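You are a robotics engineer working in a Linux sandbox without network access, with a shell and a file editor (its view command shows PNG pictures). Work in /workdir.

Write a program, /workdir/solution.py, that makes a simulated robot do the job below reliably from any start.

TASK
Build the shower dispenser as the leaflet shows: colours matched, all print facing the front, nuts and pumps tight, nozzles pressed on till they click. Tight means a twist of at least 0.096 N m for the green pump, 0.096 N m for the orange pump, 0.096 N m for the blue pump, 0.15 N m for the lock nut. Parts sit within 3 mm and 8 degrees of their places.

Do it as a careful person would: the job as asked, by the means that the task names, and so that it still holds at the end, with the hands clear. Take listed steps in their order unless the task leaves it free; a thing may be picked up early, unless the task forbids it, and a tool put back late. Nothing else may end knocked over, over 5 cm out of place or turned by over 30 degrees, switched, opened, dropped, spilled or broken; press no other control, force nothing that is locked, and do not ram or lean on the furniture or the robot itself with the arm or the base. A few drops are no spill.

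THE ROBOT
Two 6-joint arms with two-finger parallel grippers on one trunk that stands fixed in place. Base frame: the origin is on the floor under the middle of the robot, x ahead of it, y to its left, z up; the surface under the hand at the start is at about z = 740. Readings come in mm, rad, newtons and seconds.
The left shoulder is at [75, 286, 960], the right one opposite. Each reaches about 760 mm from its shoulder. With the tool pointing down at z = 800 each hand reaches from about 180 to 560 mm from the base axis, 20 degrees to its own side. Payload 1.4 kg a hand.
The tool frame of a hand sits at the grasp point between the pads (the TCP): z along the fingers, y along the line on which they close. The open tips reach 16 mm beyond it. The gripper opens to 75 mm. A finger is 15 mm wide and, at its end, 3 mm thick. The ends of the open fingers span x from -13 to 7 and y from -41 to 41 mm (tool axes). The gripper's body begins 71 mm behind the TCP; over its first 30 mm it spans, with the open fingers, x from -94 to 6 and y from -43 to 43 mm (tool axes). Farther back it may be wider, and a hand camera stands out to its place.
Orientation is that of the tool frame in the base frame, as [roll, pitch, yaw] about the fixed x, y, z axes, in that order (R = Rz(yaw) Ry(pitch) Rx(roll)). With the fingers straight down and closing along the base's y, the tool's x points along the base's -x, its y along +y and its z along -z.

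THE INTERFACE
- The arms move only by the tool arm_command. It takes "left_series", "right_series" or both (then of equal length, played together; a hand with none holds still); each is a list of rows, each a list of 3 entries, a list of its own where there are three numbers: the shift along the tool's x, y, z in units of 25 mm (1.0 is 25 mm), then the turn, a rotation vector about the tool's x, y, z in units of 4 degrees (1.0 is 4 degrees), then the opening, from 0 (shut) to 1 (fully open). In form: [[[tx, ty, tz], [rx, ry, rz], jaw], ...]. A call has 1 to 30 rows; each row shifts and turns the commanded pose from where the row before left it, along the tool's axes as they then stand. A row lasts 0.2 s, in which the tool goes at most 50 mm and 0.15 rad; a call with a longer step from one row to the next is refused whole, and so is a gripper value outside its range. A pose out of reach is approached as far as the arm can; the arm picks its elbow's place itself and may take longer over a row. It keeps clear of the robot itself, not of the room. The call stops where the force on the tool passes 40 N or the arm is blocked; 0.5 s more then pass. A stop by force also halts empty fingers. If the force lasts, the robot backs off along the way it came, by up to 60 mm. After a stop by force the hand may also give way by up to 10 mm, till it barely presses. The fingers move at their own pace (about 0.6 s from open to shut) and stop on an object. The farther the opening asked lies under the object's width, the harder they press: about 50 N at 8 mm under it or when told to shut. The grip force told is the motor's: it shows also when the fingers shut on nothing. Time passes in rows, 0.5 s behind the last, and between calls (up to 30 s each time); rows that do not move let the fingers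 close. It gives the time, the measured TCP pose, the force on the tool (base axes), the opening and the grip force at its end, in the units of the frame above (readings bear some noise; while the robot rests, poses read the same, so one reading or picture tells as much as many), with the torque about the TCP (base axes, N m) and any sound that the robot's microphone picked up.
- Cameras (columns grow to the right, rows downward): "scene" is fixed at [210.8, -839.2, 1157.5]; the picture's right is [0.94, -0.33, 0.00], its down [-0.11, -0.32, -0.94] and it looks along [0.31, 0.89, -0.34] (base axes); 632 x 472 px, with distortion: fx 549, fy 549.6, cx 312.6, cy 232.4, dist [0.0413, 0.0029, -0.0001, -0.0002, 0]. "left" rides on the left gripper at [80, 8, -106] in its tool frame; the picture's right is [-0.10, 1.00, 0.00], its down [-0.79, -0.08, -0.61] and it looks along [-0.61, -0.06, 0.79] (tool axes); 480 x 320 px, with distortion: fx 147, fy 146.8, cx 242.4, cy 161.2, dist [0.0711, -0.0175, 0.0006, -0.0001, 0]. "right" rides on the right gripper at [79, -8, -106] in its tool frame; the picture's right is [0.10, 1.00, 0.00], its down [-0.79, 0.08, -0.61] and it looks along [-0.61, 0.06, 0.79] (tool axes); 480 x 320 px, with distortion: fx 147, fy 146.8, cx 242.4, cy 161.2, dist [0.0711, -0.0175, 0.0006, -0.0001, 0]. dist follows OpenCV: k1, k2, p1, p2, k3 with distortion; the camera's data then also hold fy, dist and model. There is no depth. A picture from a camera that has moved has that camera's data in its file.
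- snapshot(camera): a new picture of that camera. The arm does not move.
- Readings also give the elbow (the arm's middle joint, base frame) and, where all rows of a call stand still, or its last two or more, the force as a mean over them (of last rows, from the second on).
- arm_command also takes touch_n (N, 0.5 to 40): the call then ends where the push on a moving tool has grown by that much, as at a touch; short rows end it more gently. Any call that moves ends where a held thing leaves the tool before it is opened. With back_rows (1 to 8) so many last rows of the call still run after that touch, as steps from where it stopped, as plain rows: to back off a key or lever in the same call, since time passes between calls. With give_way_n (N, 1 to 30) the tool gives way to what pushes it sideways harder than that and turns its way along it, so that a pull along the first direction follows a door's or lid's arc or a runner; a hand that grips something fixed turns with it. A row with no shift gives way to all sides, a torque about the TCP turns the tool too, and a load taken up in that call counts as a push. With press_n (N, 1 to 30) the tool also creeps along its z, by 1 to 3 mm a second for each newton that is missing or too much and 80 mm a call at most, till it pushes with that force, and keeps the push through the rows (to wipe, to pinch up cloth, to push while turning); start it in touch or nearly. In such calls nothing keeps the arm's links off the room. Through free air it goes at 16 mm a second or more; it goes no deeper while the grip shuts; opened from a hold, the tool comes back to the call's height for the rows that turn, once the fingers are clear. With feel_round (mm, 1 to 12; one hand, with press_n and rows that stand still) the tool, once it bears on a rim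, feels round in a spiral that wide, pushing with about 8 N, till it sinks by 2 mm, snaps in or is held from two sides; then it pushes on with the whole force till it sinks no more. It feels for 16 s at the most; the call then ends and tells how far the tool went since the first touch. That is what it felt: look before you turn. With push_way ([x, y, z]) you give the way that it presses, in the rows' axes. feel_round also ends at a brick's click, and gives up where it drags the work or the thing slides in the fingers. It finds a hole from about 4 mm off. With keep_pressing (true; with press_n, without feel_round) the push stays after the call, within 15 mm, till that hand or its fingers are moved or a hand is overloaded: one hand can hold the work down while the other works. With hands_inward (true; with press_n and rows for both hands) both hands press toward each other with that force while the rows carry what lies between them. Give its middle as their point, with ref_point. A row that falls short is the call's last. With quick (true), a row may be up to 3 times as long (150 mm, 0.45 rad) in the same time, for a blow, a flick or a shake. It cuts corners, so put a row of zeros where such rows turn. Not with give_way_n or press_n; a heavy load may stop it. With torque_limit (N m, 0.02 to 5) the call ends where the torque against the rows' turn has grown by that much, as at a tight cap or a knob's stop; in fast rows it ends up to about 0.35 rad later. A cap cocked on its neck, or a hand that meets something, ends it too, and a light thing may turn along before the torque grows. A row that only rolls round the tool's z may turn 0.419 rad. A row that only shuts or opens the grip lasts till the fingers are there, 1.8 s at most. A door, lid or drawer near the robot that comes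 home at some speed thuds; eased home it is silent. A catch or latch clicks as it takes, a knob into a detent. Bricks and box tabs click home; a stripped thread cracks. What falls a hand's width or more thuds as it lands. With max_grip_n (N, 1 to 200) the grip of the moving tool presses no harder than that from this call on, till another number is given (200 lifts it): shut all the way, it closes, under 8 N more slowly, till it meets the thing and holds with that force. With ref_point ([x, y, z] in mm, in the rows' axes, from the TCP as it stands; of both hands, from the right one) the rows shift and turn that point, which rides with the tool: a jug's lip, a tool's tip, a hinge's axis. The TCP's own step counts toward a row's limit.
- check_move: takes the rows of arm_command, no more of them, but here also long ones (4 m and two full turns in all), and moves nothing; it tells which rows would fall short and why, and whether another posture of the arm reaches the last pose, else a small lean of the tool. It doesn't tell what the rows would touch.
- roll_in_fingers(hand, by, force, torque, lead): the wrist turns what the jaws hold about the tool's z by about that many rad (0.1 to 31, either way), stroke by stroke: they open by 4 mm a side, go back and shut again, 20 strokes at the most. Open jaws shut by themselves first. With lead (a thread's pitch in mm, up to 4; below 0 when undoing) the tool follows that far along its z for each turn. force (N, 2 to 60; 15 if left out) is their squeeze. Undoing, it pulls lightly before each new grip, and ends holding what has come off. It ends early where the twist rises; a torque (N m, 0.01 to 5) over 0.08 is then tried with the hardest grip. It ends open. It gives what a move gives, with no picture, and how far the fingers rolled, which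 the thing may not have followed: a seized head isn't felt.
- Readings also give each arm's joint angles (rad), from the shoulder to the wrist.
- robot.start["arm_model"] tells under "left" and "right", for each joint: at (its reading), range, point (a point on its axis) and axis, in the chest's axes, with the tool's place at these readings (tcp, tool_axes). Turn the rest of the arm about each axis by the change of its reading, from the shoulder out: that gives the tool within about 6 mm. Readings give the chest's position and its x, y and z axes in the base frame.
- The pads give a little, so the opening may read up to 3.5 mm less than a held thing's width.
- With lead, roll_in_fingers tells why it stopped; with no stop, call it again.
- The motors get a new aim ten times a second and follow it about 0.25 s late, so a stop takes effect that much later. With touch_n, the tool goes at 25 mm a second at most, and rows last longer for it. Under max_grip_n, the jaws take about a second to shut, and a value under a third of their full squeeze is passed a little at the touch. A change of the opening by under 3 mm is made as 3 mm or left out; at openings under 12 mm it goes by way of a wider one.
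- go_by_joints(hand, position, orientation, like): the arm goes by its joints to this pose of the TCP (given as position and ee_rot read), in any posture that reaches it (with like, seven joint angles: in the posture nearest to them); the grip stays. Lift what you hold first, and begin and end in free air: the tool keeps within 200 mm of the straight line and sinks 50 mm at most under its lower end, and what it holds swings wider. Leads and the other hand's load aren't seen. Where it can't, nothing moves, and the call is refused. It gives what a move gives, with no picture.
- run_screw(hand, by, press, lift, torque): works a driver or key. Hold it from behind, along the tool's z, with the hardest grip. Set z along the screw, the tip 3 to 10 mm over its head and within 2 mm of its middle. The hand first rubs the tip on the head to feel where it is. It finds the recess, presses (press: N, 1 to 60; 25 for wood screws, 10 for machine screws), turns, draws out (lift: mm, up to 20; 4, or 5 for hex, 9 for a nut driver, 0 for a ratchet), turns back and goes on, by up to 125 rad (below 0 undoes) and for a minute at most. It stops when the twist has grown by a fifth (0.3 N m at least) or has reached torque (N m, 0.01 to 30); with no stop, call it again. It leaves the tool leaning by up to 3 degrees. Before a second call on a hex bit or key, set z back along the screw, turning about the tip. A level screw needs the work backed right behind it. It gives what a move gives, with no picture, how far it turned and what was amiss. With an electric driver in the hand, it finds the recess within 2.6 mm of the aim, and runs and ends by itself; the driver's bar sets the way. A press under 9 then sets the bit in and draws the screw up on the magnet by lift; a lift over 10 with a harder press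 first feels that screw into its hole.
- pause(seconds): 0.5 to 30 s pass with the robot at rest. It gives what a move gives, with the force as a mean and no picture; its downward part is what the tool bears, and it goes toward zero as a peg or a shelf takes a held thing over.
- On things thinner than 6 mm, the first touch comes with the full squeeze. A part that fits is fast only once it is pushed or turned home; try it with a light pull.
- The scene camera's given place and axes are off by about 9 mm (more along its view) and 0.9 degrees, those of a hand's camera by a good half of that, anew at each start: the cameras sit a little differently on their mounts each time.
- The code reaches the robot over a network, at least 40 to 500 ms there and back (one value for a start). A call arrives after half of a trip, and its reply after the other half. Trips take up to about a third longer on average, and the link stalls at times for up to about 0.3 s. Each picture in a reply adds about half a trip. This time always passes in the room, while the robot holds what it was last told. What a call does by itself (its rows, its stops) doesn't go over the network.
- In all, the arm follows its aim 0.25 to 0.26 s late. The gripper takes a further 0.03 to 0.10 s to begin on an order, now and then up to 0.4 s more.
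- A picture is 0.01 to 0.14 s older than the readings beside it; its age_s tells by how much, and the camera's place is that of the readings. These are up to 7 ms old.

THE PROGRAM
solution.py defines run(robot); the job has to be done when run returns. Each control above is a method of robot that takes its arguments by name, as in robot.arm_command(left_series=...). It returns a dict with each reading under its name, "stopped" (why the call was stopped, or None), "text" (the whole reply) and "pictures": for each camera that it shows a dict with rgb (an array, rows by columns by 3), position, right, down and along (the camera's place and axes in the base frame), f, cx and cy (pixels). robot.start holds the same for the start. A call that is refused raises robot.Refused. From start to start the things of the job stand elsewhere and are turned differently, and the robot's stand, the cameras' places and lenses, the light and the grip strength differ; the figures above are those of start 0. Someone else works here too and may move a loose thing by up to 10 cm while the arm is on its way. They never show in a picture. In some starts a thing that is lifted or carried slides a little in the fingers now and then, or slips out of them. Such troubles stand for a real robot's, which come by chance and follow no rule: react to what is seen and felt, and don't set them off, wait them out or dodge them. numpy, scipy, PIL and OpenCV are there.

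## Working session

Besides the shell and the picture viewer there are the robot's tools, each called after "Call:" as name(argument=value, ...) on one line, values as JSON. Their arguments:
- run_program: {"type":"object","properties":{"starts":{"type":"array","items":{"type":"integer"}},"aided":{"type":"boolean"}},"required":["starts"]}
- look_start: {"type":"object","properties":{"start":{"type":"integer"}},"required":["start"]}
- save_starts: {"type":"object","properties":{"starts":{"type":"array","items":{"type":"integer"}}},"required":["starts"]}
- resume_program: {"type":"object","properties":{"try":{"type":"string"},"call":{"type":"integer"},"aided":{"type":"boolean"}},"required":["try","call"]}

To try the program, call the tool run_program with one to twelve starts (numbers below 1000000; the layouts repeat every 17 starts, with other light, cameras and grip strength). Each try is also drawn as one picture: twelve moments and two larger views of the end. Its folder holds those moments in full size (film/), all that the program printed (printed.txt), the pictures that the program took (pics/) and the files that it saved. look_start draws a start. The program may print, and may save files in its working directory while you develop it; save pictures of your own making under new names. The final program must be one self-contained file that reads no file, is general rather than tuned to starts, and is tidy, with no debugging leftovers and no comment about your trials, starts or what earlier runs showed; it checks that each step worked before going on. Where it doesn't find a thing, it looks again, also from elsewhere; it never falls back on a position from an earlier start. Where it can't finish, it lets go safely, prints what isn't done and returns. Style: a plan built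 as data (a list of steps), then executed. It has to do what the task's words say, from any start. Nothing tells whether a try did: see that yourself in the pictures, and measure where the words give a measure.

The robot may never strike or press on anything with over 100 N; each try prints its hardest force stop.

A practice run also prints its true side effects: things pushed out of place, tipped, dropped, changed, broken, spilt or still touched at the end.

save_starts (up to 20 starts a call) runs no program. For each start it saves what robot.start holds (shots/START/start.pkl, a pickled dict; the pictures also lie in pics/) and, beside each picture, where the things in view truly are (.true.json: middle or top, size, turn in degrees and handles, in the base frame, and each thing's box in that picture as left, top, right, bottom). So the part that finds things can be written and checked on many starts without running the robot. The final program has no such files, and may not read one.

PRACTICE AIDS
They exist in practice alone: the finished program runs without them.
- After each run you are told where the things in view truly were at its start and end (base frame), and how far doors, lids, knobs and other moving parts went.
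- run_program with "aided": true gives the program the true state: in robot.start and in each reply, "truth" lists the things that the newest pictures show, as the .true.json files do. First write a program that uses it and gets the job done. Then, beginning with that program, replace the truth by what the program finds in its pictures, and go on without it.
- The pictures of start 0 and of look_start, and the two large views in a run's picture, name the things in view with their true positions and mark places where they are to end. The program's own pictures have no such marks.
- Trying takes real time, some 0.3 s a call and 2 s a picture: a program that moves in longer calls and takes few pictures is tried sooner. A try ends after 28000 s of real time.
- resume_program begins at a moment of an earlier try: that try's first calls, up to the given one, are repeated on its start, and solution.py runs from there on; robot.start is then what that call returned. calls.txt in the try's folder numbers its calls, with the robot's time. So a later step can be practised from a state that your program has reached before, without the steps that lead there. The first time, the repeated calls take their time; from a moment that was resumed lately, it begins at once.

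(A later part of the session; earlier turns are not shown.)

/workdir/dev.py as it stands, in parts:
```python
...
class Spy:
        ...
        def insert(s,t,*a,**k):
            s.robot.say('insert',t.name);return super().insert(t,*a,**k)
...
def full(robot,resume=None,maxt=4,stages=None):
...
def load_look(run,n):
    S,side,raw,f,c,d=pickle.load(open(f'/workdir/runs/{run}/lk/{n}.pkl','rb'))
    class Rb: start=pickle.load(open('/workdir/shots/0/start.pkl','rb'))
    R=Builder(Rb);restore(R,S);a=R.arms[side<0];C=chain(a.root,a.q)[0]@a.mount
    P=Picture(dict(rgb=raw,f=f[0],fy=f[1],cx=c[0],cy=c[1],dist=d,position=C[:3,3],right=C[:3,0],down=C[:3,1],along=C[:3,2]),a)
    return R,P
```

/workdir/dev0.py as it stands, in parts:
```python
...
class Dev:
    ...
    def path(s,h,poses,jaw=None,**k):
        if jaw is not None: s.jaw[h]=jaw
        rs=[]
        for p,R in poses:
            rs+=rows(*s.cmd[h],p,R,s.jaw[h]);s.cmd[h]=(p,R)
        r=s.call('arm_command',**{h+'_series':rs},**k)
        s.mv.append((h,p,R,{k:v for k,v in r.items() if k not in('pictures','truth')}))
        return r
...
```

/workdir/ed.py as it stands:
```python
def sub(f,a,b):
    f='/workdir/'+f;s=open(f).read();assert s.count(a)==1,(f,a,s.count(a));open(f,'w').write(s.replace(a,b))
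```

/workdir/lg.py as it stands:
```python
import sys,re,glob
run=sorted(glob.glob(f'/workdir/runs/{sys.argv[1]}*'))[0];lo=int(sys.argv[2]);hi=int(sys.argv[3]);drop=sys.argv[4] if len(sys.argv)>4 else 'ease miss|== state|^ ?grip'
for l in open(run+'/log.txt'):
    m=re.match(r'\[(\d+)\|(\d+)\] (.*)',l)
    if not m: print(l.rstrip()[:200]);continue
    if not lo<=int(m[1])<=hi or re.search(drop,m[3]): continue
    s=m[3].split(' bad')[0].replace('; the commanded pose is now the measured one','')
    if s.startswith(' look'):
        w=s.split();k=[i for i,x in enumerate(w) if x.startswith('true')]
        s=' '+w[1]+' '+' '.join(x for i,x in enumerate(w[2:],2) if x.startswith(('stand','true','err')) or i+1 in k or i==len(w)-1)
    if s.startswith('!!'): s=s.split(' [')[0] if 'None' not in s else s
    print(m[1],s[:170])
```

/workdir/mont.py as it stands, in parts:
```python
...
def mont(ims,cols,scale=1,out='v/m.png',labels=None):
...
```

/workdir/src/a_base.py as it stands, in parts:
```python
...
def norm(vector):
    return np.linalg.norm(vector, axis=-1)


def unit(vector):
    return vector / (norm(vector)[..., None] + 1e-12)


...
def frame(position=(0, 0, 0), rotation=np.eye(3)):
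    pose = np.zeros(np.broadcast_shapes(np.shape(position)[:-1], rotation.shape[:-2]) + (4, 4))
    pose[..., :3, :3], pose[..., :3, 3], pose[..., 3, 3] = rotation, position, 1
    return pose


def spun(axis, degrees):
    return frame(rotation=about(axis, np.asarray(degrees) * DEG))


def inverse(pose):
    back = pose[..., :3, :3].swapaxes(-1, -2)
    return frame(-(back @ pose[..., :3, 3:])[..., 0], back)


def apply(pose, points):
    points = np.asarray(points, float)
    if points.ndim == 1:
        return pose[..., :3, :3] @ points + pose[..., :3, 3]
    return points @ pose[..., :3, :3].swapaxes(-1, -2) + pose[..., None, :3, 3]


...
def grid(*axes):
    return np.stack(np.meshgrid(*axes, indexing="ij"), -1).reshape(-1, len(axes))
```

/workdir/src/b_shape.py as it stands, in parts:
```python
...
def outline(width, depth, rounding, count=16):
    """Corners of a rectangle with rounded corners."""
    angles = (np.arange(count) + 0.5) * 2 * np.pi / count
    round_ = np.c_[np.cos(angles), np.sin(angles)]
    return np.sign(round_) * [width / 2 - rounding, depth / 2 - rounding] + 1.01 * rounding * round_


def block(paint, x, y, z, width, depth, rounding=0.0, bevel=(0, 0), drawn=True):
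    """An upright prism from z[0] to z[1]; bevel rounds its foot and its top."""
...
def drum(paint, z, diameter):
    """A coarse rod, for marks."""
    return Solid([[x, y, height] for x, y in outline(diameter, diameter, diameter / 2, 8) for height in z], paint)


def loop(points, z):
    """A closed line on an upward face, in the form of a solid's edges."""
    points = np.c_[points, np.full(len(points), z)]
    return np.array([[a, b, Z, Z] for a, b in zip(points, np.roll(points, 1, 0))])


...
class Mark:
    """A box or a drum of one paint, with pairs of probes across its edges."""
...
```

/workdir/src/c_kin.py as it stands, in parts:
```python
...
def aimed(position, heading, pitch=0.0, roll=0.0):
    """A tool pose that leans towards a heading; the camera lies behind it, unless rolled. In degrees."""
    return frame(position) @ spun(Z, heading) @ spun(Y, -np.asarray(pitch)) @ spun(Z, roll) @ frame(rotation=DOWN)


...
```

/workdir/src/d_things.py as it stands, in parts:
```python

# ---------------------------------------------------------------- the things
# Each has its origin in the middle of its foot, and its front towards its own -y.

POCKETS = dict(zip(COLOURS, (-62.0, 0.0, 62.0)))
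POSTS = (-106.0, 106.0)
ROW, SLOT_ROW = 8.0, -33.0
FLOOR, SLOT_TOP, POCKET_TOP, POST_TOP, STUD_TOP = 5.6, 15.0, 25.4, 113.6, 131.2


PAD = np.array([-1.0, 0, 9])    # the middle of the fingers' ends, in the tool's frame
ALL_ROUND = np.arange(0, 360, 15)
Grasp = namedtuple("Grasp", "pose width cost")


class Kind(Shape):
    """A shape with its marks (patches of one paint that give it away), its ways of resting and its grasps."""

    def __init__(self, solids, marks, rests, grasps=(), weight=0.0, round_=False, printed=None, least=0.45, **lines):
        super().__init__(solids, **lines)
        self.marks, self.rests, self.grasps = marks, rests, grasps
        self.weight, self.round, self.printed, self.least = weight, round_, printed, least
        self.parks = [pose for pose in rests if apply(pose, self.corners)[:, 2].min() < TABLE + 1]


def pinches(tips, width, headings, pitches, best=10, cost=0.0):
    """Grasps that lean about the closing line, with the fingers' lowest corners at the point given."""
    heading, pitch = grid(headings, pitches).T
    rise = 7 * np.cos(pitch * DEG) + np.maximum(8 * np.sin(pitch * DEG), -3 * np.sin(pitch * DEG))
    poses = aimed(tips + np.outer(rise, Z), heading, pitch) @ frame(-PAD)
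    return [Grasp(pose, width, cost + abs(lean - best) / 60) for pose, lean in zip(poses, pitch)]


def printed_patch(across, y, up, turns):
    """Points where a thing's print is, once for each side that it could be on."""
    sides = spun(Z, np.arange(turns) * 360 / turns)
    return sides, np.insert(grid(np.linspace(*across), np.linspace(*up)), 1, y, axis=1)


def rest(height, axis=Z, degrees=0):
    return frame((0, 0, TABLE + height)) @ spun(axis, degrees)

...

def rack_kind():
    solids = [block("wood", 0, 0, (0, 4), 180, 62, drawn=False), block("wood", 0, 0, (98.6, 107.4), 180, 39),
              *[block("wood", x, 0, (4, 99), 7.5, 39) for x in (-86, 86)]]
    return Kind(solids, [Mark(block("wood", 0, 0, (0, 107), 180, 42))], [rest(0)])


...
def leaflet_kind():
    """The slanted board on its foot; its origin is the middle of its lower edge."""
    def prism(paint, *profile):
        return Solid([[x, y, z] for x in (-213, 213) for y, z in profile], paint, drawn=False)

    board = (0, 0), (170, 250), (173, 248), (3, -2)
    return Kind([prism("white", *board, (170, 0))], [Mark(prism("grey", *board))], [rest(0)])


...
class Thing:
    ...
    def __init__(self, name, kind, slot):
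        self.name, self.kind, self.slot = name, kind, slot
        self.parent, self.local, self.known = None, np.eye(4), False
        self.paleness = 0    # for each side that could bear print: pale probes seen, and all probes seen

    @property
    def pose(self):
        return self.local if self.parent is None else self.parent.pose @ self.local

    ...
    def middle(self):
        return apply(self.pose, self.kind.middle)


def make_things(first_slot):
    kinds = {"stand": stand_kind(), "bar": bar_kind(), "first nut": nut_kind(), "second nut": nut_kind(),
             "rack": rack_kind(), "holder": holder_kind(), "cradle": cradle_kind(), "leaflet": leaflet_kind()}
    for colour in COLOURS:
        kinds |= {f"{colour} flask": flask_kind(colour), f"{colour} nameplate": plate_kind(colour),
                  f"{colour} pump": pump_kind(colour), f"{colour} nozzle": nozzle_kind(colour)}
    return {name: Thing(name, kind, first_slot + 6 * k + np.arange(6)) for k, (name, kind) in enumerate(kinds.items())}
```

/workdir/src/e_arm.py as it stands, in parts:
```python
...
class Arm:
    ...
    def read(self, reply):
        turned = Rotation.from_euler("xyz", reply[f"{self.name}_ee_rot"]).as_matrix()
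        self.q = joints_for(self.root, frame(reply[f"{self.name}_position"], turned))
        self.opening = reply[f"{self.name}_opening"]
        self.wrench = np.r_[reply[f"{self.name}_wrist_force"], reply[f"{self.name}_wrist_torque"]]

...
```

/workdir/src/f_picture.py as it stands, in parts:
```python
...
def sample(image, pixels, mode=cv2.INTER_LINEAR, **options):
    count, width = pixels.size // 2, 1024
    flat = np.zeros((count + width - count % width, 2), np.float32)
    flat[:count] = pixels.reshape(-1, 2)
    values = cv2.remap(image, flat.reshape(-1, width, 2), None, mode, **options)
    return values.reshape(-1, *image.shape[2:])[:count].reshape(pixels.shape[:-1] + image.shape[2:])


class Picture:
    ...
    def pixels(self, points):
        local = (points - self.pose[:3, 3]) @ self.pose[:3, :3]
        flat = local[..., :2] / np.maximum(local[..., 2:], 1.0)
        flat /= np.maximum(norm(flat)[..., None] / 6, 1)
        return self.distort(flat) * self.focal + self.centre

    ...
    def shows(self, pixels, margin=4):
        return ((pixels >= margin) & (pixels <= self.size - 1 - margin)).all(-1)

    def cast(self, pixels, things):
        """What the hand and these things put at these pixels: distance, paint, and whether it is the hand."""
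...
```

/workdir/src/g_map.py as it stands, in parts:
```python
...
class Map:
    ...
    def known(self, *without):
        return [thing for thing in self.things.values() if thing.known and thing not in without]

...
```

```bash
cd /workdir; cat mont.py; cat > rect.py <<'E'
# rectified faces of things in logged looks
from dev import *
def face(P,pose,xs,zs,y,s=3):
    g=grid(np.arange(zs[1],zs[0],-1/s),np.arange(*xs,1/s));n=len(np.arange(*xs,1/s))
    pts=np.c_[g[:,1],np.full(len(g),y),g[:,0]]
    return sample(P.raw,P.pixels(apply(pose,pts))).reshape(-1,n,3)[...,::-1]
if __name__=='__main__':
    ims=[]
    for run,n,name in(('022_start1',90,'green nameplate'),('022_start1',94,'green nameplate'),('022_start1',119,'orange nameplate'),('022_start1',144,'blue nameplate')):
        R,P=load_look(run,n);ims.append(face(P,R.things[name].pose,(-30,30),(-5,35),-2,4))
    a=np.hstack(ims);ims=[]
    for run,n,name in(('022_start1',96,'green flask'),('022_start1',121,'orange flask'),('022_start1',146,'blue flask'),('022_start1',154,'green flask'),('022_start1',154,'orange flask'),('022_start1',154,'blue flask')):
        R,P=load_look(run,n);ims.append(face(P,R.things[name].pose,(-40,40),(-5,135),-23,2))
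    cv2.imwrite('v/m.png',np.vstack([a,np.hstack(ims)]))
E
python3 rect.py
```

```text
import sys,pickle,cv2,numpy as np
def mont(ims,cols,scale=1,out='v/m.png',labels=None):
    ims=[cv2.resize(i,None,fx=scale,fy=scale,interpolation=cv2.INTER_CUBIC) for i in ims]
    H=max(i.shape[0] for i in ims);W=max(i.shape[1] for i in ims)
    rows=(len(ims)+cols-1)//cols
    M=np.zeros((rows*H,cols*W,3),np.uint8)
    for k,i in enumerate(ims):
        i=i.copy()
        if labels is not None: cv2.putText(i,str(labels[k]),(4,16),0,.55,(0,255,255),1,cv2.LINE_AA)
        M[k//cols*H:k//cols*H+i.shape[0],k%cols*W:k%cols*W+i.shape[1]]=i
    cv2.imwrite(out,M)
if __name__=='__main__':
    L=pickle.load(open(sys.argv[1]+'/log.pkl','rb'))
    idx=eval(sys.argv[2]);cols=int(sys.argv[3]);sc=float(sys.argv[4])
    crop=eval(sys.argv[5]) if len(sys.argv)>5 else None
    ims=[L[i]['pic']['rgb'][...,::-1] for i in idx]
    if crop: ims=[i[crop[1]:crop[3],crop[0]:crop[2]] for i in ims]
    mont(ims,cols,sc,labels=list(idx))
```

View /workdir/v/m.png

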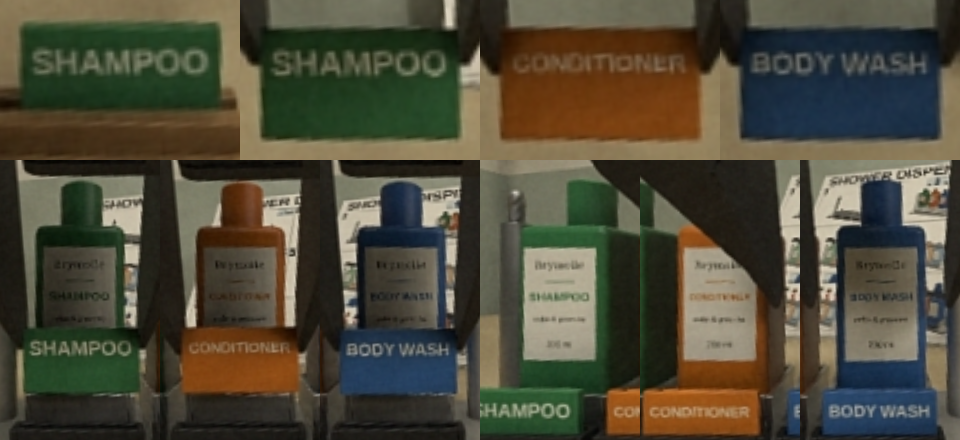

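```bash
cd /workdir; cat > t9.py <<'E'
from dev import *
import re,collections
out=collections.defaultdict(list)
def pale(P,R,t,pose,patch):
    pts=apply(pose,patch);px=P.pixels(pts);te=P.pose[:3,3]-pts
    seen=P.shows(px)&(P.cast(px,R.map.known())[0]>norm(te)-2)&(unit(te)@-pose[:3,1]>.35)
    if seen.mean()<.6: return None
    rgb=sample(P.raw*P.gain,px[seen]).mean(0)/SHADES[1]+2
    return np.log(rgb.min()/rgb.max()),norm(te).mean()
pp=np.insert(grid(np.linspace(-19,19,20),np.linspace(17,22,4)),1,-1.9,axis=1)
fp=np.insert(grid(np.linspace(-13,13,5),np.linspace(40,80,7)),1,-23,axis=1)
for run in ['022_start1','022_start0','022_start13','022_start16','022_start8']:
    ns=sorted(int(os.path.basename(f)[:-4]) for f in glob.glob(f'runs/{run}/lk/*.pkl'))
    for n in ns[14:80:2]:
        R,P=load_look(run,n)
        for c in COLOURS:
            t=R.things[c+' nameplate']
            if t.known:
                for k,S in enumerate([np.eye(4),frame((0,0,28))@spun(Y,180),spun(Z,180)]):
                    v=pale(P,R,t,t.pose@S,pp)
                    if v and v[1]<260: out[c,'plate',['text','mirror','back'][k]].append(v[0])
            t=R.things[c+' flask']
            if t.known and run[4:] in('start1','start13','start16'):
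                for k in range(4):
                    v=pale(P,R,t,t.pose@spun(Z,90*k),fp)
                    if v: out[c,'flask','label' if k==0 else 'blank'].append(v[0])
for k in sorted(out): print(k,len(out[k]),np.percentile(out[k],[0,5,25,50,75,95,100]))
E
python3 t9.py
```

```text
('blue', 'flask', 'blank') 22 [-0.9  -0.88 -0.77 -0.55 -0.29 -0.26 -0.25]
('blue', 'flask', 'label') 35 [-0.22 -0.18 -0.16 -0.13 -0.11 -0.09 -0.06]
('blue', 'plate', 'back') 1 [-0.48 -0.48 -0.48 -0.48 -0.48 -0.48 -0.48]
('blue', 'plate', 'mirror') 3 [-0.93 -0.85 -0.54 -0.16 -0.12 -0.09 -0.08]
('blue', 'plate', 'text') 19 [-0.44 -0.41 -0.32 -0.28 -0.26 -0.24 -0.23]
('green', 'flask', 'blank') 17 [-0.71 -0.69 -0.61 -0.57 -0.49 -0.39 -0.38]
('green', 'flask', 'label') 32 [-0.3  -0.24 -0.19 -0.15 -0.14 -0.12 -0.11]
('green', 'plate', 'mirror') 38 [-0.64 -0.62 -0.58 -0.55 -0.38 -0.3  -0.25]
('green', 'plate', 'text') 57 [-0.65 -0.55 -0.31 -0.29 -0.26 -0.18 -0.17]
('orange', 'flask', 'blank') 8 [-1.87 -1.82 -1.73 -1.69 -1.28 -0.56 -0.52]
('orange', 'flask', 'label') 39 [-0.44 -0.43 -0.34 -0.21 -0.19 -0.14 -0.13]
('orange', 'plate', 'back') 2 [-1.15 -1.14 -1.09 -1.03 -0.97 -0.92 -0.91]
('orange', 'plate', 'mirror') 17 [-1.94 -1.92 -1.87 -1.83 -1.8  -1.77 -1.75]
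('orange', 'plate', 'text') 24 [-1.96 -1.94 -1.85 -1.79 -1.01 -0.93 -0.89]
```

```bash
cd /workdir; cat > t9b.py <<'E'
exec(open('t9.py').read().split('for run in')[0])
from rect import face
ims=[];lab=[]
for run in ['022_start1','022_start0','022_start13','022_start16','022_start8']:
    ns=sorted(int(os.path.basename(f)[:-4]) for f in glob.glob(f'runs/{run}/lk/*.pkl'));last=-99
    for n in ns[14:80:2]:
        R,P=load_look(run,n)
        for c,thr in (('green',-.45),('orange',-1.4)):
            t=R.things[c+' nameplate'];v=pale(P,R,t,t.pose,pp)
            if v and v[1]<260 and v[0]<thr and n>last+25: last=n;ims.append(face(P,t.pose,(-30,30),(-5,35),-2,2));lab.append(f'{run[9:]}:{n}')
        t=R.things['blue flask']
        for k in range(1,4):
            v=pale(P,R,t,t.pose@spun(Z,90*k),fp)
            if v and v[0]>-.3 and run[4:] in('start1','start13','start16') and n>last+10: last=n;ims.append(face(P,t.pose@spun(Z,90*k),(-60,60),(20,100),-23,1));lab.append(f'{run[9:]}:{n}')
mont(ims,8,labels=lab)
E
python3 t9b.py
```

```text
(no output)
```

View /workdir/v/m.png

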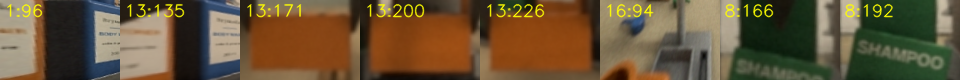

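```bash
cd /workdir; python3 lg.py 022_start13 118 215 'ease miss|== state|^ ?grip|scrub' | cut -c1-130 | head -60; python3 - <<'E'
import json
for st in range(17):
    T={}
    for c in ('scene','left','right'):
        for t in json.load(open(f'/workdir/shots/{st}/pics/000_{c}.true.json'))['things']: T[t['name']]=t
    print(st,[(round(t['yaw']),round(t.get('tilt',0)),[round(x) for x in t['centre'][:2]]) for n,t in T.items() if 'plate' in n])
E
```

```text
120  l gnam:.54 true[-139.8,-161.6,61]y-2t0 err[0.4,-0.4,-0.7]
120 set_down green nameplate [360,96.4,740] -90 0
122  l gnam:.53 true[-128.7,-97.8,41]y-1t1 err[1.1,-0.9,-1.4]
127  l gnam:.75 true[-130.8,-99.7,14]y-1t0 err[0.7,-0.2,-0.4]
127 take green nameplate left [359.9,98.5,740] head 0 pitch 50 w 50
129  l gnam:.95 true[-130.8,-99.7,14]y-1t0 err[-0,0.3,-0.3]
133  l gnam:.85 true[-133.7,-98.7,59]y-1t0 err[0.2,0.6,-0.1]
135  l stand:.77 gnam:.70 true[-61.6,-33.9,46]y0t2 err[-0.3,1.5,-0.2]
135 insert green nameplate
137  l stand:.77 gnam:.57 true[-64.6,-34.9,35]y1t2 err[0.5,2.2,-1.1]
139  l stand:.77 gnam:.73 true[-60.6,-32.9,37]y1t3 err[-0.2,1.9,-1.6]
141  l stand:.76 gnam:.70 true[-61.6,-33.9,36]y1t3 err[-0.3,2.6,-1.3]
143  l stand:.76 gnam:.58 true[-64.7,-36.9,35]y0t4 err[0.3,2.9,-1.4]
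149  l stand:.67 bfla:.79 true[62.1,6.9,71]y0t0 err[0.4,-0.2,0.4]
149 STEP orange nameplate
149 take orange nameplate left [300.1,262.8,744] head 1 pitch 10 w 50
151  l onam:.00 true[-288.8,-158,18]y-1t0 err[-7,2.9,-0.5]
151 search orange nameplate
151  found [299.1,256.6,744] 0 true[-288.8,-158,18]y-1t0 err[-0.8,1.8,-0.5]
151 take orange nameplate left [299.1,256.6,744] head 0 pitch 10 w 50
153  l onam:.80 true[-288.8,-158,18]y-1t0 err[-0.1,2.3,-0.6]
157  l onam:.95 true[-290.8,-158.9,61]y-1t0 err[-0.1,2.5,-0.9]
157 set_down orange nameplate [285,51.4,740] 0 0
159  l onam:.89 true[-88.1,-176.5,38]y-90t1 err[1.1,0.2,-2.3]
164  l onam:.85 true[-86.1,-175.5,14]y-91t0 err[0.6,0.2,-1]
164 take orange nameplate right [284.4,52,740] head 90 pitch 45 w 50
167  r onam:.85 true[-86.1,-175.5,14]y-91t0 err[-0.4,1,-0.9]
171  r onam:.96 true[-85.1,-176.5,58]y-91t0 err[-1.5,0.9,-1.2]
173  r stand:.62 onam:.83 true[-3.6,-35.9,46]y-180t2 err[-0.6,2.9,-0.2]
173 insert orange nameplate
175  r stand:.71 onam:.96 true[0.3,-38,33]y179t1 err[-0.7,2,-0.4]
177  r stand:.65 onam:.69 true[-0.6,-34,36]y179t2 err[-0.4,1.7,-0.1]
179  r stand:.58 onam:.65 true[-0.6,-34,36]y179t1 err[-0.5,1.5,-0.3]
184  r stand:.62 onam:.87 true[1.4,-36,34]y179t1 err[-0.1,2.6,0.7]
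186  r stand:.57 onam:.84 true[0.4,-35,33]y179t1 err[-0.6,2.2,0.7]
191  r stand:.61 onam:.80 true[1.4,-36,34]y179t1 err[0,2.1,0.4]
193  r stand:.58 onam:.77 true[-0.6,-33,36]y179t1 err[-0.3,2,0.1]
198  r stand:.60 onam:.66 true[5.4,-36.1,33]y179t2 err[-0.6,2.3,0.7]
200  r stand:.58 onam:.77 true[-1.6,-35,36]y179t2 err[-0.3,1.8,-0.2]
202  r stand:.73 onam:.91 true[-0.7,-38,34]y179t2 err[0.2,2.1,-0.8]
204  r stand:.64 onam:.72 true[-0.6,-36,35]y179t2 err[-0.3,2.2,0.3]
209  r stand:.63 onam:.93 true[2.3,-39,33]y179t3 err[-0.4,2.5,0.2]
211  r stand:.57 onam:.82 true[1.4,-37,36]y179t2 err[-0.5,2.5,-0.2]
213  r stand:.59 onam:.81 true[2.4,-36,35]y179t2 err[-0,2.2,0.5]
0 [(-90, 0, [400, 155]), (-90, 0, [400, 305]), (-90, 0, [400, 230])]
1 [(-90, 0, [350, 55]), (-90, 0, [350, 205]), (-90, 0, [350, 130])]
2 [(-90, 0, [400, 205]), (-90, 0, [400, 355]), (-90, 0, [400, 280])]
3 [(-90, 0, [400, 105]), (-90, 0, [400, 255]), (-90, 0, [400, 180])]
4 [(-90, 0, [350, 55]), (-90, 0, [350, 205]), (-90, 0, [350, 130])]
5 [(-90, 0, [400, 155]), (-90, 0, [400, 305]), (-90, 0, [400, 230])]
6 [(-90, 0, [400, 155]), (-90, 0, [400, 305]), (-90, 0, [400, 230])]
7 [(-90, 0, [350, 55]), (-90, 0, [350, 205]), (-90, 0, [350, 130])]
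8 [(-90, 0, [450, 255]), (-90, 0, [450, 405]), (-90, 0, [450, 330])]
9 [(-90, 0, [350, 255]), (-90, 0, [350, 405]), (-90, 0, [350, 330])]
10 [(-90, 0, [400, 155]), (-90, 0, [400, 305]), (-90, 0, [400, 230])]
11 [(-90, 0, [300, 105]), (-90, 0, [300, 255]), (-90, 0, [300, 180])]
12 [(-90, 0, [450, 155]), (-90, 0, [450, 305]), (-90, 0, [450, 230])]
13 [(-90, 0, [300, 105]), (-90, 0, [300, 255]), (-90, 0, [300, 180])]
14 [(-90, 0, [350, 255]), (-90, 0, [350, 405]), (-90, 0, [350, 330])]
15 [(-90, 0, [300, 83]), (-90, 9, [302, 254]), (-90, 9, [302, 154])]
16 [(-90, 0, [350, 155]), (-90, 0, [350, 305]), (-90, 0, [350, 230])]
```

```bash
cd /workdir; cp -r src old/src_022; cat > e1.py <<'E'
from ed import sub
s=open('src/d_things.py').read()
head,tail=s.split('def rack_kind():')
new='''

# ---------------------------------------------------------------- the things
# Each has its origin in the middle of its foot, and its front towards its own -y.

POCKETS = dict(zip(COLOURS, (-62.0, 0.0, 62.0)))
POSTS = (-106.0, 106.0)
ROW, SLOT_ROW = 8.0, -33.0
FLOOR, SLOT_TOP, POCKET_TOP, POST_TOP, STUD_TOP = 5.6, 15.0, 25.4, 113.6, 131.2

PAD = np.array([-1.0, 0, 9])    # the middle of the fingers' ends, in the tool's frame
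ALL_ROUND = np.arange(0, 360, 15)
Grasp = namedtuple("Grasp", "pose width cost")

# A thing's shape may fit in several turns, its twins. The sign tells which is the true one: probes on a face
# and beside them, the face's normal, a test of their colours, and from how far that can be told.
Sign = namedtuple("Sign", "twins inner outer normal test reach")


class Kind(Shape):
    """A shape with its marks (patches of one paint that give it away), its ways of resting and its grasps."""

    def __init__(self, solids, marks, rests, grasps=(), weight=0.0, round_=False, sign=None, least=0.45, faces_us=False,
                 **lines):
        super().__init__(solids, **lines)
        self.marks, self.rests, self.grasps = marks, rests, grasps
        self.weight, self.round, self.sign, self.least, self.faces_us = weight, round_, sign, least, faces_us
        self.parks = [pose for pose in rests if apply(pose, self.corners)[:, 2].min() < TABLE + 1]


def rest(height, axis=Z, degrees=0):
    return frame((0, 0, TABLE + height)) @ spun(axis, degrees)


def pinches(tips, width, headings, pitches, best=10, cost=0.0):
    """Grasps that lean about the closing line, with the fingers' lowest corners at the point given."""
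    heading, pitch = grid(headings, pitches).T
    rise = 7 * np.cos(pitch * DEG) + np.maximum(8 * np.sin(pitch * DEG), -3 * np.sin(pitch * DEG))
    poses = aimed(tips + np.outer(rise, Z), heading, pitch) @ frame(-PAD)
    return [Grasp(pose, width, cost + abs(lean - best) / 60) for pose, lean in zip(poses, pitch)]


def pinches_lying(rest_, points, height, width, pitches=(-32, -25, -10, 10, 30, 45, 51)):
    """Grasps of a thing that lies on its side: across its axis, at these points of it, this high over the table."""
    heading = np.arctan2(rest_[1, 2], rest_[0, 2]) / DEG
    return [grasp._replace(pose=inverse(rest_) @ grasp.pose) for x, y, _ in apply(rest_, points)
            for grasp in pinches((x, y, TABLE + height), width, (heading, heading + 180), pitches, cost=1.5)]


def on_axis(*heights):
    return np.outer(heights, Z)


def on_front(y, across, up):
    return np.insert(grid(across, up), 1, y, axis=1)


def is_printed(inner, outer):
    """From -1 to 1: whether the inner colour is paler than the outer one."""
    inner, outer = (np.log((rgb.max() + 2) / (rgb.min() + 2)) for rgb in (inner, outer))
    return np.clip(((outer - inner) / max(outer, 0.35) - 0.22) / 0.16, -1, 1)


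def is_closed(inner, outer):
    """From -1 to 1: whether the inner colour is as bright as the outer one."""
    return np.clip((0.3 - abs(np.log((inner.mean() + 4) / (outer.mean() + 4)))) / 0.2, -1, 1)


def stand_kind():
    solids, ridges = [block("steel", 0, 0, (0, FLOOR), 240, 88)], []
    for x in POCKETS.values():
        solids.append(block("black", x, SLOT_ROW, (FLOOR, SLOT_TOP), 57, 11))
        ridges.append(loop(np.array([[1, 1], [-1, 1], [-1, -1], [1, -1]]) * 25.25 + [x, ROW], POCKET_TOP))
        for side in (-25.25, 25.25):
            solids += [block("steel", x + side, ROW, (FLOOR, POCKET_TOP), 2.5, 53, drawn=False),
                       block("steel", x, ROW + side, (FLOOR, POCKET_TOP), 53, 2.5, drawn=False)]
    for x in POSTS:
        solids += [rod("steel", x, ROW, (FLOOR, POST_TOP), 13.8), rod("steel", x, ROW, (POST_TOP - 1, STUD_TOP), 7.8, (0, 1))]
    marks = [Mark(block("grey", 0, 0, (0, 8), 240, 88)), Mark(block("black", 0, SLOT_ROW, (5, 14), 181, 11), 0.3)]
    grasps = [grasp for x in (-31, 31) for grasp in pinches((x, ROW, 10), 14, (90, -90), range(-20, 60, 10))]
    return Kind(solids, marks, [rest(0)], grasps, weight=9.0, ridges=ridges)


def flask_kind(colour):
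    solids = [block(colour, 0, 0, (0, 102.8), 46, 46, 5, (3, 4)), rod(colour, 0, 0, (102, 130), 22.9)]
    marks = [Mark(block(colour, 0, 0, (1, 102), 44, 44)), Mark(drum(colour, (104, 130), 23), 0.3)]
    grasps = pinches((0, 0, 108), 22.9, ALL_ROUND, (-42, -25, 0, 15, 25, 35, 50, 60, 70, 80), best=20)
    across = np.linspace(-13, 13, 5)
    sign = Sign(spun(Z, (0, 90, 180, 270)), on_front(-23, across, np.linspace(40, 84, 8)),
                on_front(-23, across, (18, 26, 96)), -Y, is_printed, 700)
    return Kind(solids, marks, [rest(0), rest(23, X, 90)], grasps, weight=0.6, sign=sign, rims=[rim(0, 0, 130, 17)])


def plate_kind(colour):
    twins = np.array([np.eye(4), spun(Z, 180), *[frame(28 * Z) @ spun(axis, 180) for axis in (X, Y)]])
    flat = rest(1.9, X, -90)
    grasps = pinches((0, 0, 16), 49.2, (90,), (-35, -20, 0, 10, 20, 30, 45, 50, 55), best=45)
    grasps += pinches((0, 0, 16), 3.8, (0,), (-20, 0, 20, 40), cost=0.5)
    grasps += pinches_lying(flat, on_axis(23), 1.0, 49.2)
    grasps = [grasp._replace(pose=twin @ grasp.pose) for twin in twins for grasp in grasps]
    across = np.linspace(-19, 19, 20)
    sign = Sign(twins, on_front(-1.9, across, (17, 18.7, 20.3, 22)), on_front(-1.9, across[::2], (8, 12)), -Y, is_printed, 300)
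    return Kind([block(colour, 0, 0, (0, 28), 49.2, 3.8)], [Mark(block(colour, 0, 0, (5, 28), 49.2, 3.8))],
                [rest(4), rest(0), flat, flat @ twins[1]], grasps, sign=sign)


def bar_kind():
    holes = [(x, 0, 6, 26) for x in POCKETS.values()]
    rims = [rim(*hole) for hole in holes] + [rim(x, 0, 6, 9) for x in POSTS]
    marks = [Mark(block("grey", 0, 0, (0, 6), 240, 40), holes=holes)]
    grasps = [grasp for x, z, cost in ((0, -2.5, 0), (0, 1.5, 2), (-31, 1.5, 3), (31, 1.5, 3), (-85, 1.5, 5), (85, 1.5, 5))
              for grasp in pinches((x, 0, z), 40, (0, 180), range(-10, 60, 10), cost=cost)]
    return Kind([block("black", 0, 0, (0, 6), 240, 40)], marks, [rest(10), rest(0)], grasps, weight=0.5, rims=rims)


def nut_kind():
    twins, lying = np.array([np.eye(4), frame(16 * Z) @ spun(Y, 180)]), rest(10.7, X, 90)
    grasps = pinches((0, 0, 4), 21.4, ALL_ROUND, (-15, 0, 10, 20, 30, 40, 50))
    grasps += [grasp._replace(pose=twins[1] @ grasp.pose) for grasp in pinches((0, 0, 4), 21.4, ALL_ROUND[::2], (0, 30))]
    grasps += [grasp._replace(pose=spun(Z, yaw) @ grasp.pose) for yaw in ALL_ROUND[::3]
               for grasp in pinches_lying(lying, on_axis(2, 14), 5.0, 21.4)]
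    ring = np.c_[outline(2, 2, 1, 8), np.zeros(8)]
    sign = Sign(twins, 1.8 * ring + 16 * Z, 7 * ring + 16 * Z, Z, is_closed, 220)
    return Kind([rod("steel", 0, 0, (0, 16), 21.4, (0, 2))], [Mark(drum("grey", (0, 15), 21))], [rest(0), lying], grasps,
                round_=True, sign=sign, least=0.3)


def pump_kind(colour):
    solids = [rod(colour, 0, 0, (97.3, 114.3), 31.8, (0, 1.5)), rod(colour, 0, 0, (113, 122.4), 15),
              rod("white", 0, 0, (121, 134), 7.2), rod("white", 0, 0, (80, 98), 12), rod("white", 0, 0, (0, 81), 5.2)]
    grasps = pinches((0, 0, 101), 31.8, ALL_ROUND, (-42, -30, 0, 10, 20, 30, 40, 52, 62, 72, 82))
    return Kind(solids, [Mark(drum(colour, (97, 115), 32))], [rest(10), rest(2.6, X, 82.2)], grasps, round_=True)


def nozzle_kind(colour):
    solids = [rod(colour, 0, 0, (0, 17.8), 21.2, (0, 1.5)), block(colour, 0, -21, (11, 17), 6.7, 26)]
    marks = [Mark(drum(colour, (0, 18), 21.5)), Mark(block(colour, 0, -24, (11, 17), 6.7, 20), 0.7)]
    headings = [middle + side for middle in (90, -90) for side in range(-30, 31, 15)]
    grasps = pinches((0, 0, 4), 21.2, headings, (-15, 0, 10, 20, 30, 40, 50))
    turned = rest(17.8, Y, 180)
    grasps += [grasp._replace(pose=inverse(turned) @ grasp.pose)
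               for grasp in pinches((0, 0, TABLE + 3), 21.2, (90, -90), (-15, 10, 35), cost=1.5)]
    sides = [rest(10.6, Y, 90 * side) @ spun(Z, 12 * side) for side in (1, -1)]
    grasps += [grasp for side in sides for grasp in pinches_lying(side, on_axis(9, 14) - 11.9 * Y, 2.0, 44.6)]
    return Kind(solids, marks, [rest(0), turned, *sides], grasps)


'''
open('src/d_things.py','w').write(new+'def rack_kind():'+tail)
sub('src/d_things.py','[Mark(prism("grey", *board))], [rest(0)])','[Mark(prism("grey", *board))], [rest(0)], faces_us=True)')
sub('src/d_things.py','''        self.paleness = 0    # for each side that could bear print: pale probes seen, and all probes seen
''','''        self.votes = np.zeros(len(kind.sign.twins) if kind.sign else 1)     # for each twin being the true one
        self.tried = []     # tool poses at which a hand has reached for it
''')
sub('src/d_things.py','''        return apply(self.pose, self.kind.middle)
''','''        return apply(self.pose, self.kind.middle)

    @property
    def sure(self):
        """Whether it is known which way round the thing is."""
        return (self.votes[0] - self.votes[1:] > 0.6).all()

    def turn_to(self, twin):
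        """Takes this twin for the true one."""
        twins = self.kind.sign.twins
        order = np.abs((twins[twin] @ twins)[:, None] - twins).sum((2, 3)).argmin(1)
        self.local, self.votes = self.local @ twins[twin], self.votes[order]
''')
E
PYTHONPATH=. python3 e1.py; python3 - <<'E'
from dev import *
T=make_things(0)
for n,t in T.items():
    k=t.kind
    if 'orange' in n or 'blue' in n: continue
    print(n,len(k.grasps),[round(apply(r,k.corners)[:,2].min()-TABLE,1) for r in k.rests],len(k.parks))
k=T['green nozzle'].kind
print(apply(k.rests[2],[[0,-34,14],[0,0,0],[0,0,18]]),apply(k.rests[3],[[0,-34,14],[0,0,0],[0,0,18]]))
print(T['green nameplate'].kind.rests[2])
E
```

```text
stand 32 [np.float64(0.0)] 1
bar 84 [np.float64(10.0), np.float64(0.0)] 1
first nut 416 [np.float64(0.0), np.float64(0.1)] 2
second nut 416 [np.float64(0.0), np.float64(0.1)] 2
rack 0 [np.float64(0.0)] 1
holder 0 [np.float64(0.0)] 1
cradle 0 [np.float64(0.0)] 1
leaflet 0 [np.float64(-2.0)] 1
green flask 240 [np.float64(0.0), np.float64(0.0)] 2
green nameplate 108 [np.float64(4.0), np.float64(0.0), np.float64(0.0), np.float64(0.0)] 3
green pump 264 [np.float64(10.0), np.float64(0.0)] 1
green nozzle 132 [np.float64(0.0), np.float64(0.0), np.float64(-0.1), np.float64(-0.1)] 4
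[[ 14.   -33.26 743.53]
 [  0.     0.   750.6 ]
 [ 18.     0.   750.6 ]] [[-14.   -33.26 743.53]
 [  0.     0.   750.6 ]
 [-18.     0.   750.6 ]]
[[  1.    0.    0.    0. ]
 [  0.    0.    1.    0. ]
 [  0.   -1.    0.  741.9]
 [  0.    0.    0.    1. ]]
```

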